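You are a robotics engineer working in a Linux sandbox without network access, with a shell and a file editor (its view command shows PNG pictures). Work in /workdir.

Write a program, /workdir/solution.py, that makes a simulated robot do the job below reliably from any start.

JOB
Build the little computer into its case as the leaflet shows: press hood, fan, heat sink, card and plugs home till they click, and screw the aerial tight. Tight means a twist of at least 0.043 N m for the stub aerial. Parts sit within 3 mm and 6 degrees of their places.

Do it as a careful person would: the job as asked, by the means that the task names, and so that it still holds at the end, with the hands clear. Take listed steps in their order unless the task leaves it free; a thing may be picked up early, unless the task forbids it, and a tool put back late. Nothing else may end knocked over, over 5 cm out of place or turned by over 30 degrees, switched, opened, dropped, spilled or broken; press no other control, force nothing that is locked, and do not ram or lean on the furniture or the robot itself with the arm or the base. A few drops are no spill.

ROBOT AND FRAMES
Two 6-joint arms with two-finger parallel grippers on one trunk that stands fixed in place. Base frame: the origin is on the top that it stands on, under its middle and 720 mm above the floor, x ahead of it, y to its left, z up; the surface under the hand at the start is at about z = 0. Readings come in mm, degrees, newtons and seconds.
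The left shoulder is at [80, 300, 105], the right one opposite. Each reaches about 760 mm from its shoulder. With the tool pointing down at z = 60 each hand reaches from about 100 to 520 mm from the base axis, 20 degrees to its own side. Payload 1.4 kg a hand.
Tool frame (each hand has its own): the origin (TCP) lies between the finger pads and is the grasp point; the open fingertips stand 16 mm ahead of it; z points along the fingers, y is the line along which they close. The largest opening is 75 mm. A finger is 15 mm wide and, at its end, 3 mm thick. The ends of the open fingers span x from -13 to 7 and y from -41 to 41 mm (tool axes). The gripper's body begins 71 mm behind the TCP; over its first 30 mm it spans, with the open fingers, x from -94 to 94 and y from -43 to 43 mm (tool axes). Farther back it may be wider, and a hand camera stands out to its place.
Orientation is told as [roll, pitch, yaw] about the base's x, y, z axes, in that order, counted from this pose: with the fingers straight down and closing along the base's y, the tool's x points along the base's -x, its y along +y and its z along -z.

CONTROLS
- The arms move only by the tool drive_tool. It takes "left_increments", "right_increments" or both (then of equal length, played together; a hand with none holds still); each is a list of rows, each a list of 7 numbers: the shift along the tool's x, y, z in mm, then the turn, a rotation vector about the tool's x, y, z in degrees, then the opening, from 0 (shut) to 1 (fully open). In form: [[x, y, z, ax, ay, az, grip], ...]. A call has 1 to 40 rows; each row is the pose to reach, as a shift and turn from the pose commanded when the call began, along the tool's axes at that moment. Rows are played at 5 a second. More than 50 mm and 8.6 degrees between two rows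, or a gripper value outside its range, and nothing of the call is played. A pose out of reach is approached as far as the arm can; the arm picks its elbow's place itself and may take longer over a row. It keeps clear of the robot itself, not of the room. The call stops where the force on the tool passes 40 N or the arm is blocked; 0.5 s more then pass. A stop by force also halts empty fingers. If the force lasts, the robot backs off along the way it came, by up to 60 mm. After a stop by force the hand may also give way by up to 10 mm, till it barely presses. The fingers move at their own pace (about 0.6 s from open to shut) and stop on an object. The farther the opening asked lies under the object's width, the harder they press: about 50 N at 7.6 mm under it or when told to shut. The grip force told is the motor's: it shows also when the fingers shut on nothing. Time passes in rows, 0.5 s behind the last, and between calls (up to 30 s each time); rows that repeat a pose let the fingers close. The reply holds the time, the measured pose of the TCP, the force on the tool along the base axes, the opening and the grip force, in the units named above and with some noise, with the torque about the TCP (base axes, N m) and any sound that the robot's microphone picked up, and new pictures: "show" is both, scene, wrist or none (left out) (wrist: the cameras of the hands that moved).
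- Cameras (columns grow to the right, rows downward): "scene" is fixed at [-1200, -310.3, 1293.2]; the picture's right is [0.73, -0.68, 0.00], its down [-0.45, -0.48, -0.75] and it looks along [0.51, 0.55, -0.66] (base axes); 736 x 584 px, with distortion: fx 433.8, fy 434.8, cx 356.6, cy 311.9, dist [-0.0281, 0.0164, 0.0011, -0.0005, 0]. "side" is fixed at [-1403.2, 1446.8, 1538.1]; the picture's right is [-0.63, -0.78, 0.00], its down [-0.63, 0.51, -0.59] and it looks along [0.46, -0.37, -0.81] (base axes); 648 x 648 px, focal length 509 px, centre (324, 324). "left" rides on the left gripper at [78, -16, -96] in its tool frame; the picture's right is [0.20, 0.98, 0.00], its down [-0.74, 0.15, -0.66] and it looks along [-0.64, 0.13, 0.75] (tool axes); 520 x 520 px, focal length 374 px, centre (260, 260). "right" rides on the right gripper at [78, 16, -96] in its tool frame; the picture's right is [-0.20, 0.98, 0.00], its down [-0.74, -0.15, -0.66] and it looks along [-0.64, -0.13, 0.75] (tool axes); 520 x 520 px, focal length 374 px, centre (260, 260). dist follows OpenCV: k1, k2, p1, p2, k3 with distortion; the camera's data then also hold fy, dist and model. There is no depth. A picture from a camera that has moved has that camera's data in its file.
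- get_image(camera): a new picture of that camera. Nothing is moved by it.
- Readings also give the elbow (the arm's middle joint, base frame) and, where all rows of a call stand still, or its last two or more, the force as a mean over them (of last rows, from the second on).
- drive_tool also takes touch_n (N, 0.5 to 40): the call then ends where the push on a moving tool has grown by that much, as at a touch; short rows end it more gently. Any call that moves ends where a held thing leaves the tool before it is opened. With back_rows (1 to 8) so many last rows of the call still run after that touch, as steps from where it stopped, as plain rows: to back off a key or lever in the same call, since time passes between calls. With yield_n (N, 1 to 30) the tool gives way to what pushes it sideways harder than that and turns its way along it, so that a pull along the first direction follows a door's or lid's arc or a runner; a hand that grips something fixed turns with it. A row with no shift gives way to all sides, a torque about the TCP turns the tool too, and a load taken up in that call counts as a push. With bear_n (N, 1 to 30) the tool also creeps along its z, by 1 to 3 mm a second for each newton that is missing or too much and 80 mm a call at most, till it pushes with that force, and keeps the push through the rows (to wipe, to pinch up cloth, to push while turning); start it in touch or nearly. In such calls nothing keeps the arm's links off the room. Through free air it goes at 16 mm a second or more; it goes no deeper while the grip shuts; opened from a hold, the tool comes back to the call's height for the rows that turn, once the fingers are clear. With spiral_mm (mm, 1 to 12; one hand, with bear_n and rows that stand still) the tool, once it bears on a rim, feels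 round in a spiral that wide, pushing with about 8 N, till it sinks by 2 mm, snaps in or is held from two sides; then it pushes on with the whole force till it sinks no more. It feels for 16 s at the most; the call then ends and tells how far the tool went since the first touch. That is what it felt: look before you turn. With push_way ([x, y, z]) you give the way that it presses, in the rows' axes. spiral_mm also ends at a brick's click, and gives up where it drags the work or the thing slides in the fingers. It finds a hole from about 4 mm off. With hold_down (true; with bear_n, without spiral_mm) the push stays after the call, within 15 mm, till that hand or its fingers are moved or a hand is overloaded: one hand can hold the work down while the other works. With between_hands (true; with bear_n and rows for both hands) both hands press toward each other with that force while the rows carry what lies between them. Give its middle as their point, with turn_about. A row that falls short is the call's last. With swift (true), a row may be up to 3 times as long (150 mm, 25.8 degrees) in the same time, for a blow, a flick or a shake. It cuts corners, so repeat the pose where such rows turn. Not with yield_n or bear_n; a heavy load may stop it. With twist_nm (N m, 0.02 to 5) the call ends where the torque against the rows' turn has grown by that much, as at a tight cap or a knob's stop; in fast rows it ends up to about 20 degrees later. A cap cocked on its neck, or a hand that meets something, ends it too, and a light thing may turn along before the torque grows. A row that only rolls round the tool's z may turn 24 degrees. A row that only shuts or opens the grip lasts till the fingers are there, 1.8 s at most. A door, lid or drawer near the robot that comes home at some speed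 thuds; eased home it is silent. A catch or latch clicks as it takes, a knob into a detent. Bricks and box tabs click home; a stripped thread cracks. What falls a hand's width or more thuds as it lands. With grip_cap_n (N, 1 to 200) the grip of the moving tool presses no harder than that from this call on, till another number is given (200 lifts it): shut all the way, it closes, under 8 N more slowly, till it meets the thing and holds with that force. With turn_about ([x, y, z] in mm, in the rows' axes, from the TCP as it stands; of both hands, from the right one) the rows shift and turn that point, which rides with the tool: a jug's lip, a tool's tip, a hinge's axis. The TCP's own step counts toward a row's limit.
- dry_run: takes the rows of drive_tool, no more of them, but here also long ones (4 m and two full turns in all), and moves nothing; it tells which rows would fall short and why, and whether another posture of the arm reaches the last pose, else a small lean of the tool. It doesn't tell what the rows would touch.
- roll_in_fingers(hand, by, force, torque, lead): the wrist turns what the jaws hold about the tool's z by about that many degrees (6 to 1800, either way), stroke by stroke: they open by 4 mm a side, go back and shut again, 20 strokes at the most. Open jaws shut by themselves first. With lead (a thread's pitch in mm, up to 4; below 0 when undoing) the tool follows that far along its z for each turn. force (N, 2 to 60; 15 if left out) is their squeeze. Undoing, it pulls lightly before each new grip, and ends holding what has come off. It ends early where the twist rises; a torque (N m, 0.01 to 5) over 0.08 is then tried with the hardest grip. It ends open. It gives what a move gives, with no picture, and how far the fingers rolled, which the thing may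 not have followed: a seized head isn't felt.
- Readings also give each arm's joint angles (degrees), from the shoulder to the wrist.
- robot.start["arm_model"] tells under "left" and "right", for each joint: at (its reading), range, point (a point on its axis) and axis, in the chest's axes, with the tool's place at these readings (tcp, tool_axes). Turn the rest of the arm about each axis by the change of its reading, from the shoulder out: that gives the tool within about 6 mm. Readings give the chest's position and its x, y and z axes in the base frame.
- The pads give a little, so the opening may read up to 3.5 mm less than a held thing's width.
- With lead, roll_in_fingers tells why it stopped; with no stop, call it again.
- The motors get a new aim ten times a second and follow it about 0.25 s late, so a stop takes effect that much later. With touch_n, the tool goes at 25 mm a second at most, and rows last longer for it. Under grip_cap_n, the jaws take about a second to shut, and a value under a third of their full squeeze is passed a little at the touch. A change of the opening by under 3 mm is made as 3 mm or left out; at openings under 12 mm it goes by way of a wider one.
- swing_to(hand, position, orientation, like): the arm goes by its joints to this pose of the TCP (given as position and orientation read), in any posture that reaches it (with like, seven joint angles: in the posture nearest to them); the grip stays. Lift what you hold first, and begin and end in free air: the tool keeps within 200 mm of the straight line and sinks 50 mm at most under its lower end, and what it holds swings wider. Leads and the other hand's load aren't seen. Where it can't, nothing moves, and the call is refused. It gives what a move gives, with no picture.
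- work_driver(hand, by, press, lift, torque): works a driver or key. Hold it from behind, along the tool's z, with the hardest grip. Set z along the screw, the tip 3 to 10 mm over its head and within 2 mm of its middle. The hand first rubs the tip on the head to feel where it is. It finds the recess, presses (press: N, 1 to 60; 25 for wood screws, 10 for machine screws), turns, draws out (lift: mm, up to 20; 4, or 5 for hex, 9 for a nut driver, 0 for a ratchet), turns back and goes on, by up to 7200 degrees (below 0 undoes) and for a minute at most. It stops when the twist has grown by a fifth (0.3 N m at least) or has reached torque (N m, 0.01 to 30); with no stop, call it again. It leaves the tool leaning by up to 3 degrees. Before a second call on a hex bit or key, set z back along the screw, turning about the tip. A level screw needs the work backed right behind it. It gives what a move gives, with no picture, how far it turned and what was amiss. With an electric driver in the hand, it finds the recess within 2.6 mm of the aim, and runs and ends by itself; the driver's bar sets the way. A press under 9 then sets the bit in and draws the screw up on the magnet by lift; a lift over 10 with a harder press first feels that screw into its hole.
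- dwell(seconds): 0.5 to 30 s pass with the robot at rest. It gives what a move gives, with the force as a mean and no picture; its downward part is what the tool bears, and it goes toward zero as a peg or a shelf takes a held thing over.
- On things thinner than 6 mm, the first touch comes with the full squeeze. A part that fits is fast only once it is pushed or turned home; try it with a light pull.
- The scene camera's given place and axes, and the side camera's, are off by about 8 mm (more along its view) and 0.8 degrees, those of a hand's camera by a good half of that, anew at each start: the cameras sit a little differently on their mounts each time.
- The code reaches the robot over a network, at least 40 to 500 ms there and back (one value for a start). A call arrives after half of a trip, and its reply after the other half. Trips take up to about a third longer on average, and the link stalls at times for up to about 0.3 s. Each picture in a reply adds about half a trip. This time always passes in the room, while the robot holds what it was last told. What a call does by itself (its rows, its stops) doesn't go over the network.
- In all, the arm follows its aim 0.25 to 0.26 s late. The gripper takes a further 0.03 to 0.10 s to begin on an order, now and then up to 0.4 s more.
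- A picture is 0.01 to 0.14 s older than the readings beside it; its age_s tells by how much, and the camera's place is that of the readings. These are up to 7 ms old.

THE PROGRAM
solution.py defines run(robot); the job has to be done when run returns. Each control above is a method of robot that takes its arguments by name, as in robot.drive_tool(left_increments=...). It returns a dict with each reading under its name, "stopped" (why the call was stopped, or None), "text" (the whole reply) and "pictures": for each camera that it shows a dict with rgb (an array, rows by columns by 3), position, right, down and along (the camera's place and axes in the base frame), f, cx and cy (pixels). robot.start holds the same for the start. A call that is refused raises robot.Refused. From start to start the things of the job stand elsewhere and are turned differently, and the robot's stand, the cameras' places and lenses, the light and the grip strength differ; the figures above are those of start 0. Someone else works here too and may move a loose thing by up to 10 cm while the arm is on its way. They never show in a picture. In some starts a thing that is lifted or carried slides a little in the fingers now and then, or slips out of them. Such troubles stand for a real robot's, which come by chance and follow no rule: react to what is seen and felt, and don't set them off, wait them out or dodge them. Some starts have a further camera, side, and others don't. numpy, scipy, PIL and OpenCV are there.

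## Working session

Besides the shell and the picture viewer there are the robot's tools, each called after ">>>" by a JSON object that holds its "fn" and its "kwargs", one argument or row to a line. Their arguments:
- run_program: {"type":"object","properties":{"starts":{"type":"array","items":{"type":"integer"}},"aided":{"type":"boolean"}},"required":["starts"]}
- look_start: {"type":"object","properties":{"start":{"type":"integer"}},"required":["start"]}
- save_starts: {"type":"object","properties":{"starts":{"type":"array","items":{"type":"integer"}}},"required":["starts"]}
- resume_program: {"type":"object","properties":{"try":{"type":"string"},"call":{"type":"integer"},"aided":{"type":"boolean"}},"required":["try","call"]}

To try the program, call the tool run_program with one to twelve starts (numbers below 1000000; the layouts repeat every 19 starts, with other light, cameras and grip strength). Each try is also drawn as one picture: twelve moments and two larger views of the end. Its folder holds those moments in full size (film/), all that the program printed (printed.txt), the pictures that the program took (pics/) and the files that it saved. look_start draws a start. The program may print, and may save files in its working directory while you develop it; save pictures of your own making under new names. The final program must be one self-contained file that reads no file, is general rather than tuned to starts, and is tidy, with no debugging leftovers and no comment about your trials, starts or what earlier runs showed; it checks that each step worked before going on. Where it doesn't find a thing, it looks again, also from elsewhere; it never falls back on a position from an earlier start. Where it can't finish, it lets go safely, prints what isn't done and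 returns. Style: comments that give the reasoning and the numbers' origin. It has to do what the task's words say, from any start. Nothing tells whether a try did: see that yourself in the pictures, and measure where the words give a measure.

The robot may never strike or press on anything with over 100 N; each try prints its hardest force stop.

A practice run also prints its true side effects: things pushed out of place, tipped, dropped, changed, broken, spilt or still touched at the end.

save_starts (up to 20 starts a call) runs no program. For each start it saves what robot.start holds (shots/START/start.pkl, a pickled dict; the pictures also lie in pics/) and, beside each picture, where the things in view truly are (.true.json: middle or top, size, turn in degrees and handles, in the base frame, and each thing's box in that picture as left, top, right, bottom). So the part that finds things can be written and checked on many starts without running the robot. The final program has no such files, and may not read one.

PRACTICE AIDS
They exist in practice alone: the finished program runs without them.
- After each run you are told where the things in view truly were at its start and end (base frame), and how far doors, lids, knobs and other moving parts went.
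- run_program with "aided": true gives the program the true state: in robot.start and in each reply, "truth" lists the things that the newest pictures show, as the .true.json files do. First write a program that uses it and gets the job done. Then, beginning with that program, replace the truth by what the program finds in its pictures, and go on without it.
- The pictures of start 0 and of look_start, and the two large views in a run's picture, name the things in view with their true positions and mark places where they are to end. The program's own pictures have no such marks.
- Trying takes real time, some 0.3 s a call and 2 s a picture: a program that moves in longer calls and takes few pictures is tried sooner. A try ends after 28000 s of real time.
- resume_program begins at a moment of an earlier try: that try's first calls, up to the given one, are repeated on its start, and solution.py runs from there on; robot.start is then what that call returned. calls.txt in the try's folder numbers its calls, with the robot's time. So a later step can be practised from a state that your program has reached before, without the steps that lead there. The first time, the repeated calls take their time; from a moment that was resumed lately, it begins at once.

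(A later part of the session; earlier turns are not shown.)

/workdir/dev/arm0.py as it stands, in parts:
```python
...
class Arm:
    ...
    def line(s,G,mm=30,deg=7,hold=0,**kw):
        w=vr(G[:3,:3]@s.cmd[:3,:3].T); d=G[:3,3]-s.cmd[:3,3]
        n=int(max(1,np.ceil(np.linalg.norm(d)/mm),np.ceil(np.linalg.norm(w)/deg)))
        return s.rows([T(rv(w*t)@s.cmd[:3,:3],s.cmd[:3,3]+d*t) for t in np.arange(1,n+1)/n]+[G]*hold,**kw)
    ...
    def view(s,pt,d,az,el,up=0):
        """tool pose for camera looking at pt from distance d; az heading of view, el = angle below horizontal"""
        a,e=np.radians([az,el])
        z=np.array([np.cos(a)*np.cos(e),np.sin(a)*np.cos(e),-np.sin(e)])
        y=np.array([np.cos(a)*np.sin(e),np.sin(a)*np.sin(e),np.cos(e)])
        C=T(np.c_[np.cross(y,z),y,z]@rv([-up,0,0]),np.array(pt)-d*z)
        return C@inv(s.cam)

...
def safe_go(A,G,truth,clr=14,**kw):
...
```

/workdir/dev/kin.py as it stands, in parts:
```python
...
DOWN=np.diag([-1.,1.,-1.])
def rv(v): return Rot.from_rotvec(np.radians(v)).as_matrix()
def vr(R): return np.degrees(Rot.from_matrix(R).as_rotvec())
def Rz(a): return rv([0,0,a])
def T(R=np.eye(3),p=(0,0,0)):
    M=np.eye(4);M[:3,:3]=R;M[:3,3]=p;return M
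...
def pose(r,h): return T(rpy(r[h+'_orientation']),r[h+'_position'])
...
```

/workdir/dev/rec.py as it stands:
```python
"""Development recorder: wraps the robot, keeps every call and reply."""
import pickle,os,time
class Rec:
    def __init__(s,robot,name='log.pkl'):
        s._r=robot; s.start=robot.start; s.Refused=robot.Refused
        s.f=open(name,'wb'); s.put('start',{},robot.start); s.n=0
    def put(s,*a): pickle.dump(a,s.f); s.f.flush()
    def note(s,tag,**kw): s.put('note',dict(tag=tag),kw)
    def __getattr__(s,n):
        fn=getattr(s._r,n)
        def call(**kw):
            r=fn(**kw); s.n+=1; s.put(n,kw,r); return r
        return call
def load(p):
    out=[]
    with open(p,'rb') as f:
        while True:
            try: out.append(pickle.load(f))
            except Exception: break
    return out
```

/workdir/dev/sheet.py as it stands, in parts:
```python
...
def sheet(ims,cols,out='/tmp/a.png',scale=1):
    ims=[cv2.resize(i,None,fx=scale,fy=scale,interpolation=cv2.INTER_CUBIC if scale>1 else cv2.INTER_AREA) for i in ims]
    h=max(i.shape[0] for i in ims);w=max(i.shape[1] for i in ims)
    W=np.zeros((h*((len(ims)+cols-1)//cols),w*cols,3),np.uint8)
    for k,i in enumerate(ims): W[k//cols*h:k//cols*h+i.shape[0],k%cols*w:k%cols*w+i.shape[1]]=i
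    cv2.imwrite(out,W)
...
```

View /tmp/a.png

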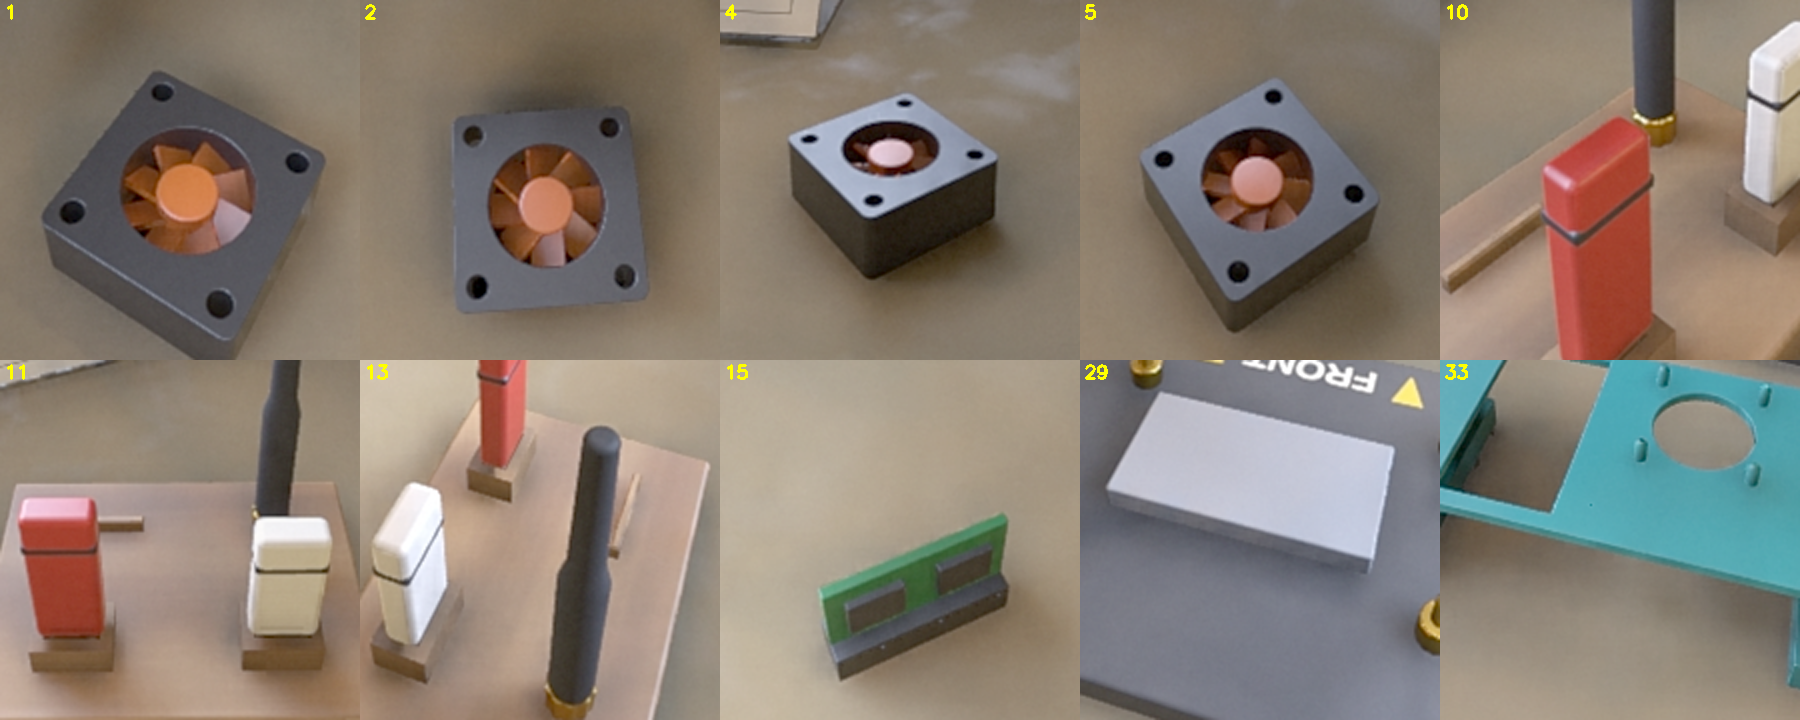

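View /tmp/b.png

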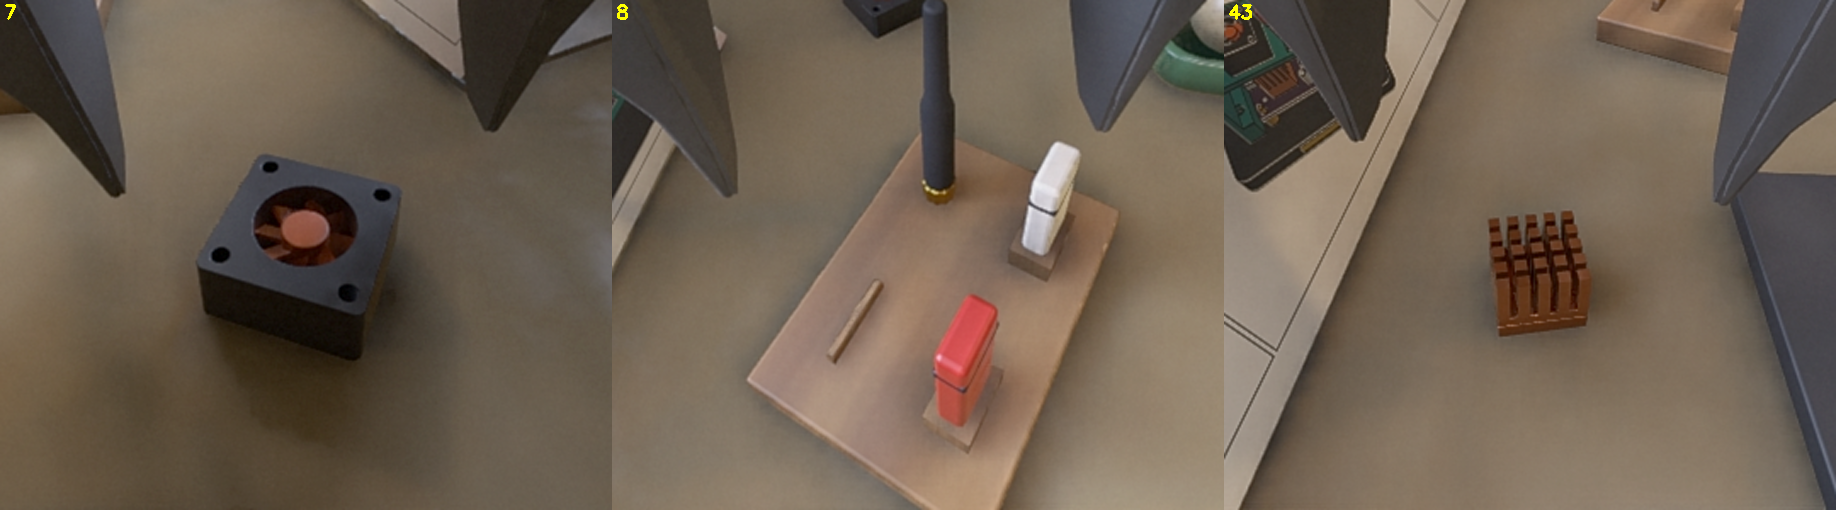

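View /tmp/c.png

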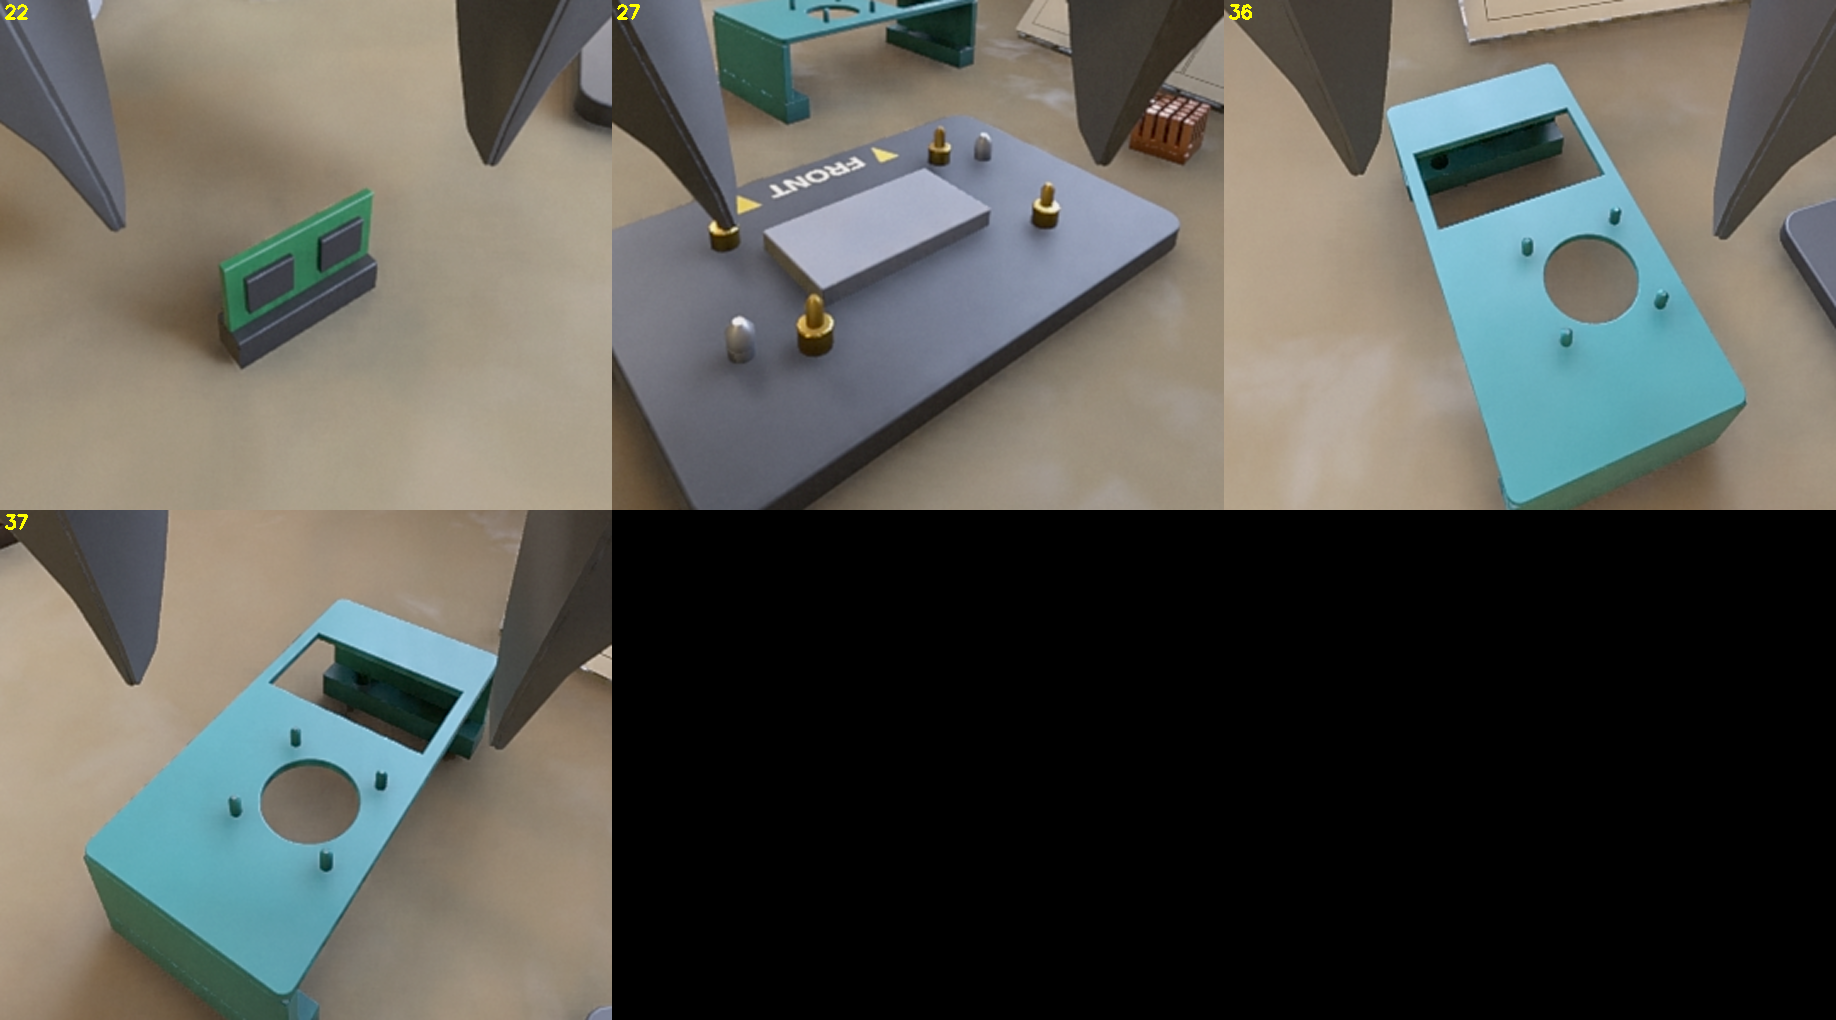

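```bash
cd /workdir; cat > dev/crops.py <<'EOF'
import sys,cv2,glob,numpy as np
sys.path.insert(0,'/workdir/dev'); from sheet import sheet
from rec import load
_c={}
def calls(run):
    if run not in _c:
        _c[run]=[x for x in load(glob.glob(f'/workdir/runs/{run}*/log.pkl')[0]) if x[0]!='note']
    return _c[run]
def crops(run,ids,box=(0,0,520,520),cols=3,scale=1,gain=1.3,out='/tmp/a.png',cam=('left','right')):
    ims=[]
    for i in ids:
        for c,p in calls(run)[i][2].get('pictures',{}).items():
            if c not in cam: continue
            im=p['rgb'][box[1]:box[3],box[0]:box[2]][::-1,::-1,::-1]
            im=(255*(im/255.)**(1/gain)).astype(np.uint8)
            im=cv2.resize(im,None,fx=scale,fy=scale,interpolation=cv2.INTER_CUBIC)
            cv2.putText(im,str(i),(4,18),0,.6,(0,255,255),2); ims.append(im)
    sheet(ims,cols,out)
EOF
cat > solution.py <<'EOF'
import sys,os; sys.path.insert(0,'/workdir/dev')
from arm0 import *
from rec import Rec
np.set_printoptions(precision=1,suppress=True,linewidth=150)
def run(robot):
    robot=Rec(robot)
    truth=robot.start['truth']; th={t['name']:t for t in truth}
    arms={h:Arm(robot,h) for h in('left','right')}
    for h,names in (('left',['computer board','case hood']),):
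        A=arms[h]
        for n in names:
            c=np.array(th[n]['centre']); b=A.K.pt[0]
            az0=np.degrees(np.arctan2(c[1]-b[1],c[0]-b[0]))
            big=max(th[n]['size'])>100
            for daz,el in ((-115,62),(-100,40),(-90,20),(-60,85),(-55,50),(-40,20),(0,20),(0,35),(0,88),(0,62),(40,20),(55,50),(60,85),(90,20),(100,40),(115,62)):
                if big and el>30: continue
                for d in ((150,170,190,215,240) if big else (115,125,140,155,175,200)):
                    G=A.view(c,d,az0+daz,el,up=14 if big else 18)
                    r=safe_go(A,G,truth,clr=18,show='wrist')
                    if r:
                        robot.note('view',name=n,h=h); print(robot.n,n,daz,el,d); break
    L=th['leaflet']; A=arms['left']
    for s in (222,135,48):
        for y in (155,52,-52,-155):
            c=np.array(L['centre'])+Rz(L['yaw'])@[-y,-118+s*.606,-118+s*.795]
            done=False
            for d in (150,165,180,200,230):
                for el in (35,45,55,65):
                    G=A.view(c,d,np.degrees(np.arctan2(c[1]-300,c[0]))*.8,el,up=5)
                    if safe_go(A,G,truth,clr=20,show='wrist'): print(robot.n,'leaf',s,y,d,el); done=True; break
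                if done: break
    # the left gripper seen by the right camera
    B=arms['right']
    for yaw,p in ((0,[260,60,150]),(-90,[260,60,150]),(-150,[260,60,150])):
        if not safe_go(A,T(Rz(yaw)@DOWN,p),truth): print('no',yaw); continue
        for g in (1,0):
            A.g=g; A.line(A.cmd,hold=3)
            r=safe_go(B,B.view([260,60,190],290,65,25,up=10),truth,show='wrist'); print(robot.n,'grip',yaw,g,bool(r))
EOF
```

```text
(no output)
```

>>> {"fn": "run_program", "kwargs": {
  "starts": [8],
  "aided": true
}}

```text
start 8: the program ran to its end; ended at 90 s after 37 calls; force stops 0; side effects: none; picture: runs/005_start8/film.png
truly, at the start (base frame, mm): case base middle [187.0, 14.0, 12.0], turned 170.0 degrees; computer board middle [244.0, 172.0, 9.0], turned -34.0 degrees; heat sink middle [367.0, 91.0, 9.0], turned 94.0 degrees; case hood middle [299.0, 313.0, 22.0], turned 98.0 degrees; cooling fan middle [109.0, -188.0, 8.0], turned 17.0 degrees; stub aerial middle [243.0, -160.0, 58.0], turned -62.0 degrees; trackball receiver middle [207.0, -177.0, 37.0], turned -62.0 degrees; memory stick middle [181.0, -127.0, 41.0], turned -62.0 degrees; leaflet middle [523.0, 136.0, 118.0], turned -92.0 degrees; trackball ball middle [178.0, -291.0, 25.0], turned -11.0 degrees; small dish middle [178.0, -291.0, 11.0], turned -113.0 degrees; wrist rest middle [257.0, 480.0, 12.0], turned 0.0 degrees; small dish middle [182.0, 395.0, 11.0], turned -90.0 degrees; plug holder middle [212.0, -143.0, 11.0], turned -62.0 degrees; key cap middle [297.0, 570.0, 8.0], turned -90.0 degrees; key switch middle [237.0, 585.0, 11.0], turned -90.0 degrees
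truly, at the end (base frame, mm): case base middle [187.0, 14.0, 12.0], turned 170.0 degrees; computer board middle [244.0, 172.0, 9.0], turned -34.0 degrees; heat sink middle [367.0, 91.0, 9.0], turned 94.0 degrees; case hood middle [299.0, 313.0, 22.0], turned 98.0 degrees; cooling fan middle [109.0, -188.0, 8.0], turned 17.0 degrees; stub aerial middle [243.0, -160.0, 58.0], turned -62.0 degrees; trackball receiver middle [207.0, -177.0, 37.0], turned -62.0 degrees; memory stick middle [181.0, -127.0, 41.0], turned -62.0 degrees; plug holder middle [212.0, -143.0, 11.0], turned -62.0 degrees; trackball ball middle [178.0, -291.0, 25.0], turned -11.0 degrees; small dish middle [178.0, -291.0, 11.0], turned -113.0 degrees; leaflet middle [523.0, 136.0, 118.0], turned -92.0 degrees
1 computer board -60 85 175
2 computer board -55 50 155
3 computer board 0 20 175
4 computer board 0 35 155
5 computer board 0 88 175
6 computer board 0 62 155
7 computer board 40 20 155
8 computer board 55 50 155
9 computer board 60 85 175
10 computer board 100 40 155
11 computer board 115 62 155
12 case hood -40 20 215
13 case hood 0 20 190
14 case hood 40 20 215
15 leaf 135 155 180 35
16 leaf 135 52 180 35
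17 leaf 135 -52 180 35
18 leaf 135 -155 200 35
19 leaf 48 155 180 35
20 leaf 48 52 180 35
21 leaf 48 -52 200 35
22 leaf 48 -155 200 35
25 grip 0 1 True
27 grip 0 0 True
30 grip -90 1 True
32 grip -90 0 True
35 grip -150 1 True
37 grip -150 0 True
```

```bash
cd /workdir; python3 -c "
import sys; sys.path.insert(0,'dev')
from crops import *
crops('005',[1,2,3,5,7,10],(125,40,395,260),3,2.4,1.3)
crops('005',[12,13,14],(100,50,420,260),3,2,out='/tmp/b.png')
crops('005',[25,27,30,32,35,37],(60,0,460,340),3,1.5,1.6,out='/tmp/c.png')
crops('005',[15,16,17,18,19,20],(130,110,390,370),3,2.2,out='/tmp/d.png')
"
```

```text
(no output)
```

View /tmp/a.png

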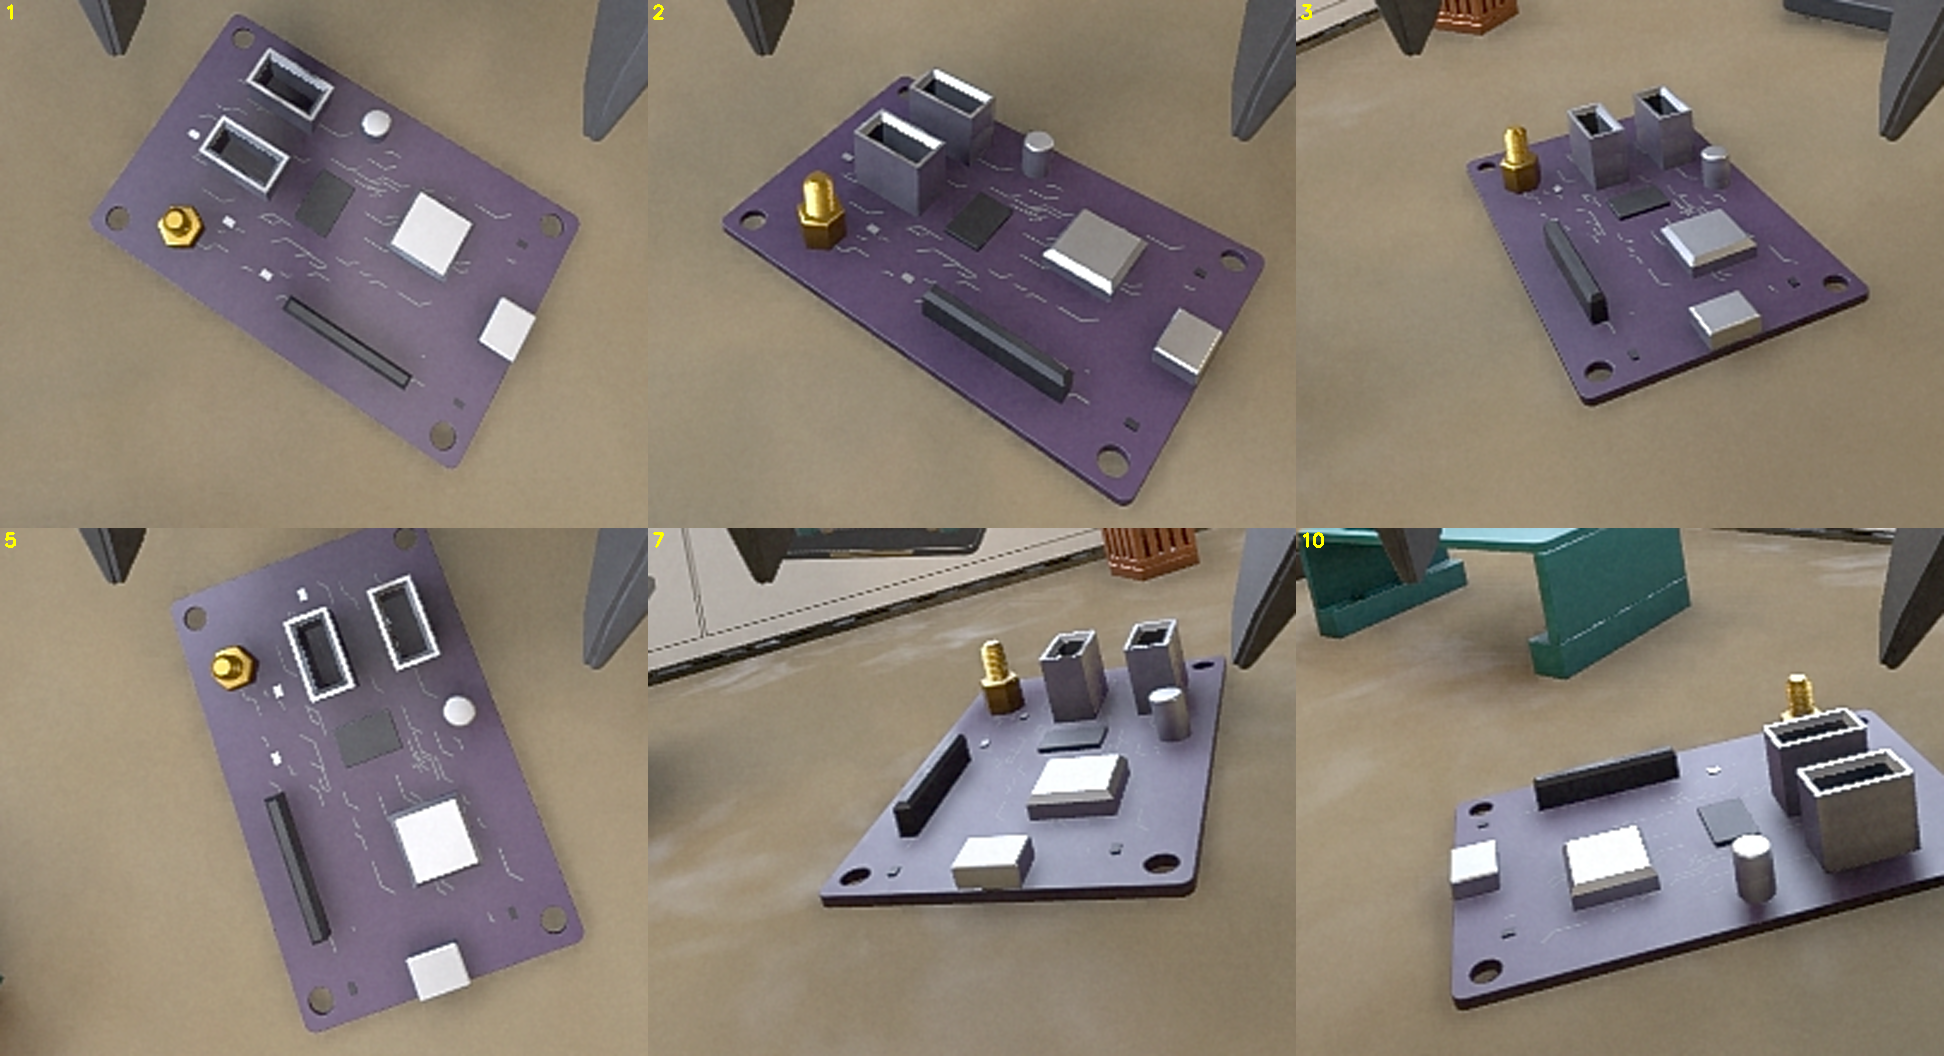

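View /tmp/b.png

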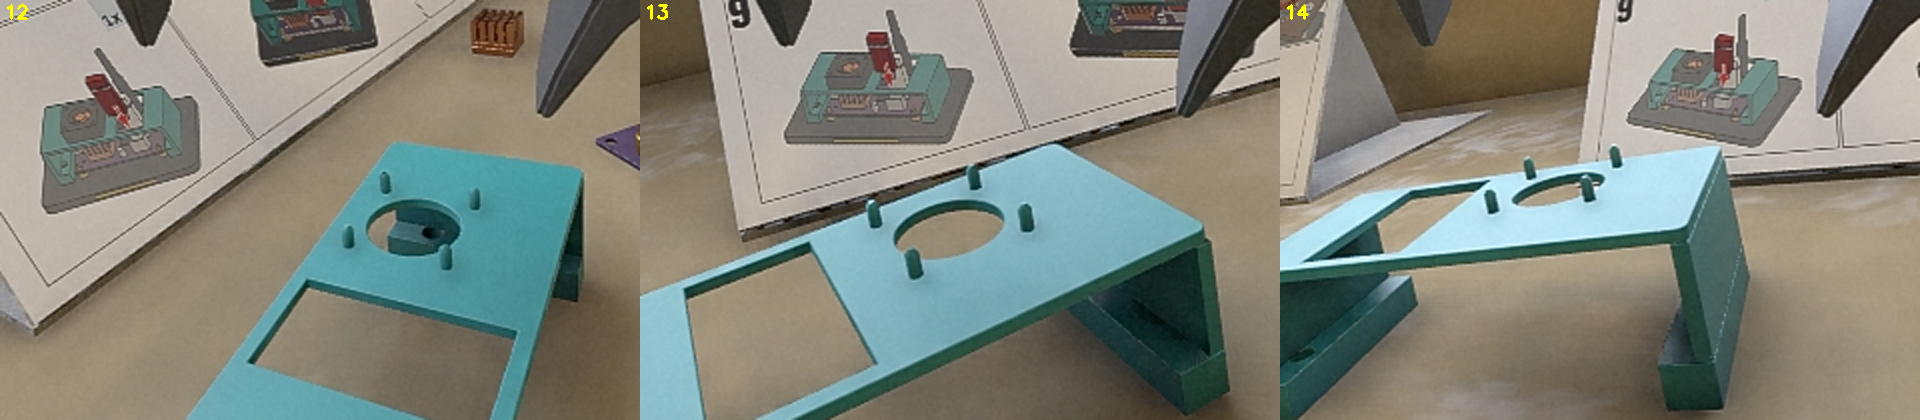

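View /tmp/c.png

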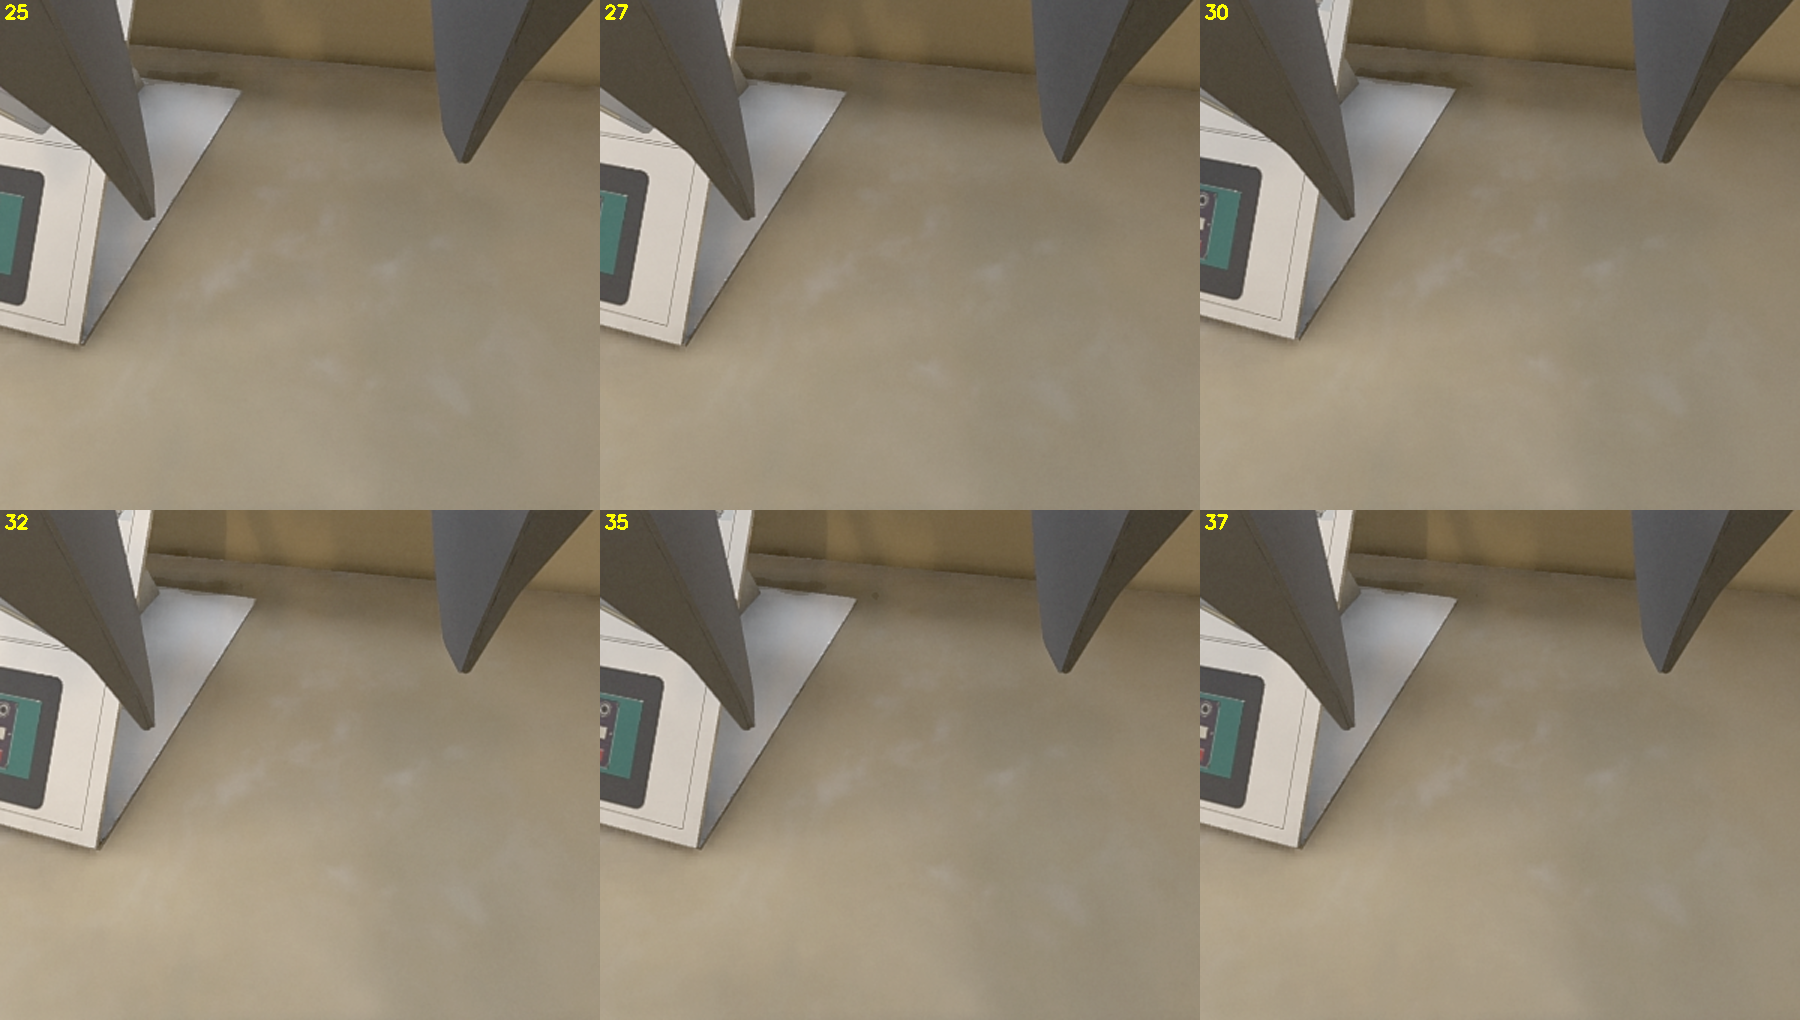

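View /tmp/d.png

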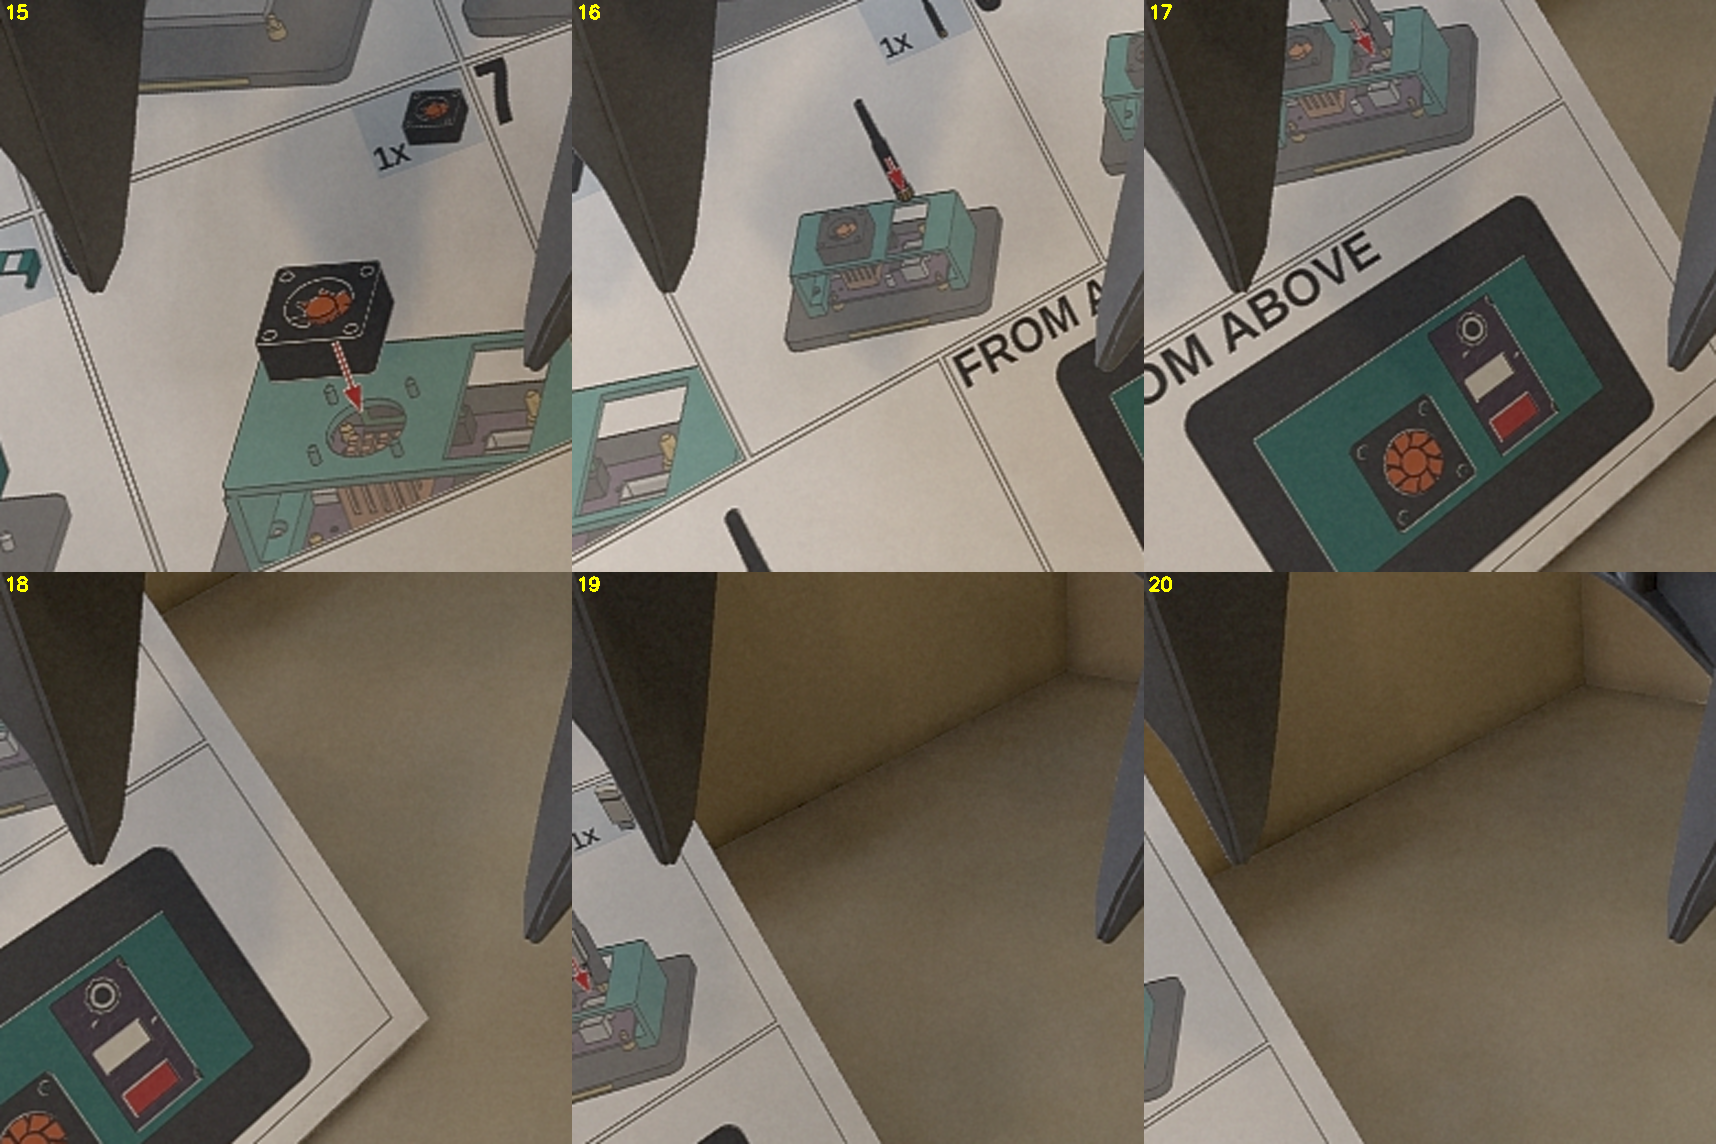

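```bash
cd /workdir; python3 - <<'EOF'
import sys; sys.path.insert(0,'dev')
from crops import *
from kin import *
np.set_printoptions(precision=1,suppress=True,linewidth=170)
for run in ('005',):
  C=calls(run); st=C[0][2]
  cmd={h:pose(st,h) for h in('left','right')}
  for i,(n,kw,r) in enumerate(C[1:],1):
    for h in cmd:
        if h+'_increments' in kw:
            w=kw[h+'_increments'][-1]; cmd[h]=cmd[h]@T(rv(w[3:6]),w[:3]); P=pose(r,h)
            print(i,h[0],len(kw[h+'_increments']),r['time_s'],P[:3,3]-cmd[h][:3,3],vr(P[:3,:3]@cmd[h][:3,:3].T),r[h+'_joint angles'],r['stopped'],[l for l in r['text'].split('\n') if not l.startswith(('left_','right_','chest','time')) and 'joints allow' not in l])
print(C[1][2].keys())
EOF
```

```text
1 l 17 4.2 [-3.2 -0.8 -1. ] [0.4 0.9 0.9] [56.7, 13.5, 0.0, 108.8, 73.1, 100.4, -47.6] None []
2 l 8 6.7 [ 0.8 -0.3  1. ] [0.9 0.  0.2] [36.1, -13.2, 0.0, 130.2, 53.3, 77.2, -64.1] None []
3 l 12 8.7 [ 5.3 -2.2  7.4] [ 16.2   6.  -21. ] [38.1, -42.2, 0.0, 147.5, 43.1, 86.2, -31.4] None ["left hand out of reach, approached as far as the arm can: row 6 (row 6: the arm would meet the robot's body; short by 2.0 mm and 4.0 degrees)"]
4 l 5 10.6 [-3.9 -6.7 -4.4] [ 15.4   5.2 -20. ] [44.2, -19.5, 0.0, 137.2, 43.9, 93.2, -25.0] None []
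5 l 10 12.8 [-12.2 -16.9 -15.3] [ 10.9   1.8 -20. ] [48.0, 34.9, 0.0, 88.9, 85.5, 99.3, -14.9] None ['left hand out of reach, approached as far as the arm can: row 7 (row 7: joint 4 at its end (1 is at the shoulder); short by 4.0 mm and 4.0 degrees)']
6 l 7 15.0 [-8.2 -9.6 -8. ] [ 14.    2.8 -19.8] [47.4, 9.4, 0.0, 114.3, 62.2, 98.9, -18.9] None []
7 l 12 18.3 [-5.3  0.9 -2.9] [ 13.2   3.7 -20.7] [64.8, -29.1, 0.0, 149.0, 36.5, 127.7, 23.8] None []
8 l 8 20.7 [-6.8 -5.8 -5.9] [ 13.5   1.9 -20.7] [46.4, -2.8, 0.0, 124.5, 55.6, 111.8, 31.6] None []
9 l 8 23.1 [ -2.8 -16.9  -3.7] [ 13.5   1.3 -19.8] [29.1, 23.8, 0.0, 96.5, 80.2, 91.7, 25.1] None []
10 l 17 27.4 [-9.5 -6.8 -1.3] [ 12.    2.8 -20.5] [53.1, 3.9, 0.0, 118.9, 72.1, 123.3, 88.3] None []
11 l 7 29.6 [-0.1 -7.4 -1.5] [ 14.    2.6 -19.8] [34.3, 0.6, 0.0, 119.6, 68.6, 106.4, 83.8] None []
12 l 28 36.2 [ 62.2 -21.   39.3] [ 14.6   1.7 -19.5] [-18.6, -22.2, 0.0, 125.6, 59.9, 62.0, -86.0] None []
13 l 18 40.6 [ 42.3 -24.6  25.8] [ 12.2   2.4 -20.5] [12.2, -40.0, 0.0, 144.4, 35.5, 95.6, -23.5] None []
14 l 10 43.5 [ 22.7 -16.6   7.7] [ 12.3   3.3 -20.3] [43.7, -21.4, 0.0, 137.0, 51.4, 136.7, 44.3] None []
15 l 12 50.3 [  21.1 -103.6    5.8] [ 13.4   1.7 -19.1] [21.4, 32.0, 0.0, 58.2, 74.8, 102.8, -14.1] None []
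16 l 6 52.5 [-10.5 -95.6  -6.2] [ 13.    0.9 -20.4] [33.7, 33.6, 0.0, 58.2, 75.0, 102.1, -12.1] None []
17 l 6 54.8 [-42.8 -89.6 -34.4] [ 13.1   1.5 -20.3] [45.3, 43.8, 0.0, 47.5, 78.4, 101.4, -8.7] None []
18 l 6 56.5 [-45.1 -51.6 -48.5] [ 12.2   0.2 -17.3] [51.1, 54.4, 0.0, 28.6, 86.4, 101.0, -7.4] None ['left hand out of reach, approached as far as the arm can: row 2 (row 2: joint 4 at its end (1 is at the shoulder); short by 8.0 mm and 1.0 degrees)']
19 l 21 58.1 [ -14.4 -353.6  103.8] [  4.9  -7.3 -43.5] [51.9, 49.1, 0.0, 21.7, 86.5, 99.9, -7.2] None ['left hand out of reach, approached as far as the arm can: row 3 (row 3: joint 4 at its end (1 is at the shoulder); short by 12.0 mm and 1.0 degrees)']
20 l 6 59.2 [ -27.4 -272.3  104.6] [  3.9  -7.9 -35.4] [54.4, 49.5, 0.0, 20.8, 86.8, 99.8, -7.2] None ['left hand out of reach, approached as far as the arm can: row 1 (row 1: joint 4 at its end (1 is at the shoulder); short by 10.0 mm and 1.0 degrees)']
21 l 6 60.4 [ -17.6 -185.1   89.3] [  3.6  -7.5 -26.7] [55.4, 49.5, 0.0, 21.5, 86.9, 99.8, -7.2] None ['left hand out of reach, approached as far as the arm can: row 1 (row 1: joint 4 at its end (1 is at the shoulder); short by 20.0 mm and 2.0 degrees)']
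22 l 6 61.7 [-18.8 -95.2  98.3] [  1.6  -9.1 -18.9] [55.9, 49.5, 0.0, 19.6, 86.8, 99.8, -7.1] None ['left hand out of reach, approached as far as the arm can: row 1 (row 1: joint 4 at its end (1 is at the shoulder); short by 28.0 mm and 2.0 degrees)']
23 l 9 62.9 [  80.9 -124.9   27.5] [ -0.1 -21.7 -54.4] [56.0, 45.0, 0.0, 29.0, 87.5, 99.7, -0.6] None ['left hand out of reach, approached as far as the arm can: row 2 (row 2: joint 4 at its end (1 is at the shoulder); short by 24.0 mm and 8.0 degrees)']
24 l 4 64.4 [  80.5 -125.3   27.6] [ -0.3 -21.7 -54.1] [56.0, 45.0, 0.0, 28.9, 87.5, 99.6, -0.3] None []
25 r 14 65.9 [ 171.4 -130.2 -104.1] [-13.9  21.  -52.7] [18.3, 13.9, 0.0, 77.0, 79.2, 89.4, -4.3] None ['right hand out of reach, approached as far as the arm can: row 4 (row 4: the arm would meet the other arm; short by 14.0 mm and 3.0 degrees)']
26 l 4 67.9 [  77.5 -127.8   31.5] [ -1.1 -22.  -53.9] [56.2, 44.7, 0.0, 28.6, 87.5, 99.1, 0.1] None []
27 r 4 69.5 [ 171.9 -127.8 -104.7] [-14.   20.4 -52.4] [18.9, 13.8, 0.0, 77.3, 78.7, 89.8, -4.2] None []
28 l 15 73.3 [  76.3 -129.    26.9] [ -1.3 -20.6 -53.2] [62.2, 29.1, 0.0, 60.4, 73.5, 100.3, -83.0] None []
29 l 4 75.6 [  76.3 -129.    26.9] [ -1.3 -20.6 -53.2] [62.2, 29.1, 0.0, 60.4, 73.5, 100.3, -83.1] None []
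30 r 4 77.1 [ 169.4 -125.8 -104.4] [-13.8  20.8 -51.8] [19.0, 13.6, 0.0, 77.5, 78.8, 89.1, -4.4] None []
31 l 4 79.1 [  76.1 -129.    27.1] [ -1.3 -20.6 -53.2] [62.3, 29.1, 0.0, 60.4, 73.5, 100.3, -83.1] None []
32 r 4 80.6 [ 169.2 -125.7 -104.4] [-13.8  20.8 -51.7] [19.1, 13.6, 0.0, 77.5, 78.8, 89.1, -4.4] None []
33 l 11 82.5 [  75.1 -128.7   30.1] [ -5.9 -19.3 -26.1] [61.9, 22.3, 0.0, 71.1, 69.4, 100.3, -116.1] None ['left hand out of reach, approached as far as the arm can: row 5 (row 5: joint 6 at its end (1 is at the shoulder); short by 2.0 mm and 4.0 degrees)']
34 l 4 84.5 [  75.5 -130.4   30.4] [ -5.9 -19.5 -27.1] [61.8, 22.2, 0.0, 71.2, 69.0, 100.3, -117.1] None []
35 r 4 86.0 [ 169.  -125.3 -104.4] [-13.8  20.8 -51.7] [19.1, 13.5, 0.0, 77.6, 78.8, 89.1, -4.5] None []
36 l 4 88.0 [  75.5 -130.2   30.4] [ -5.9 -19.5 -27.1] [61.8, 22.2, 0.0, 71.3, 69.0, 100.4, -117.1] None []
37 r 4 89.5 [ 168.8 -125.2 -104.3] [-13.8  20.8 -51.6] [19.1, 13.5, 0.0, 77.6, 78.8, 89.1, -4.5] None []
dict_keys(['stopped', 'text', 'time_s', 'left_position', 'left_orientation', 'left_ft_force', 'left_mean force', 'left_wrist_torque', 'left_opening', 'left_finger_force', 'left_joint angles', 'left_elbow', 'right_position', 'right_orientation', 'right_ft_force', 'right_mean force', 'right_wrist_torque', 'right_opening', 'right_finger_force', 'right_joint angles', 'right_elbow', "left joints allow a turn about the tool's z of", 'chest position', 'chest axes', 'truth', 'pictures'])
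```

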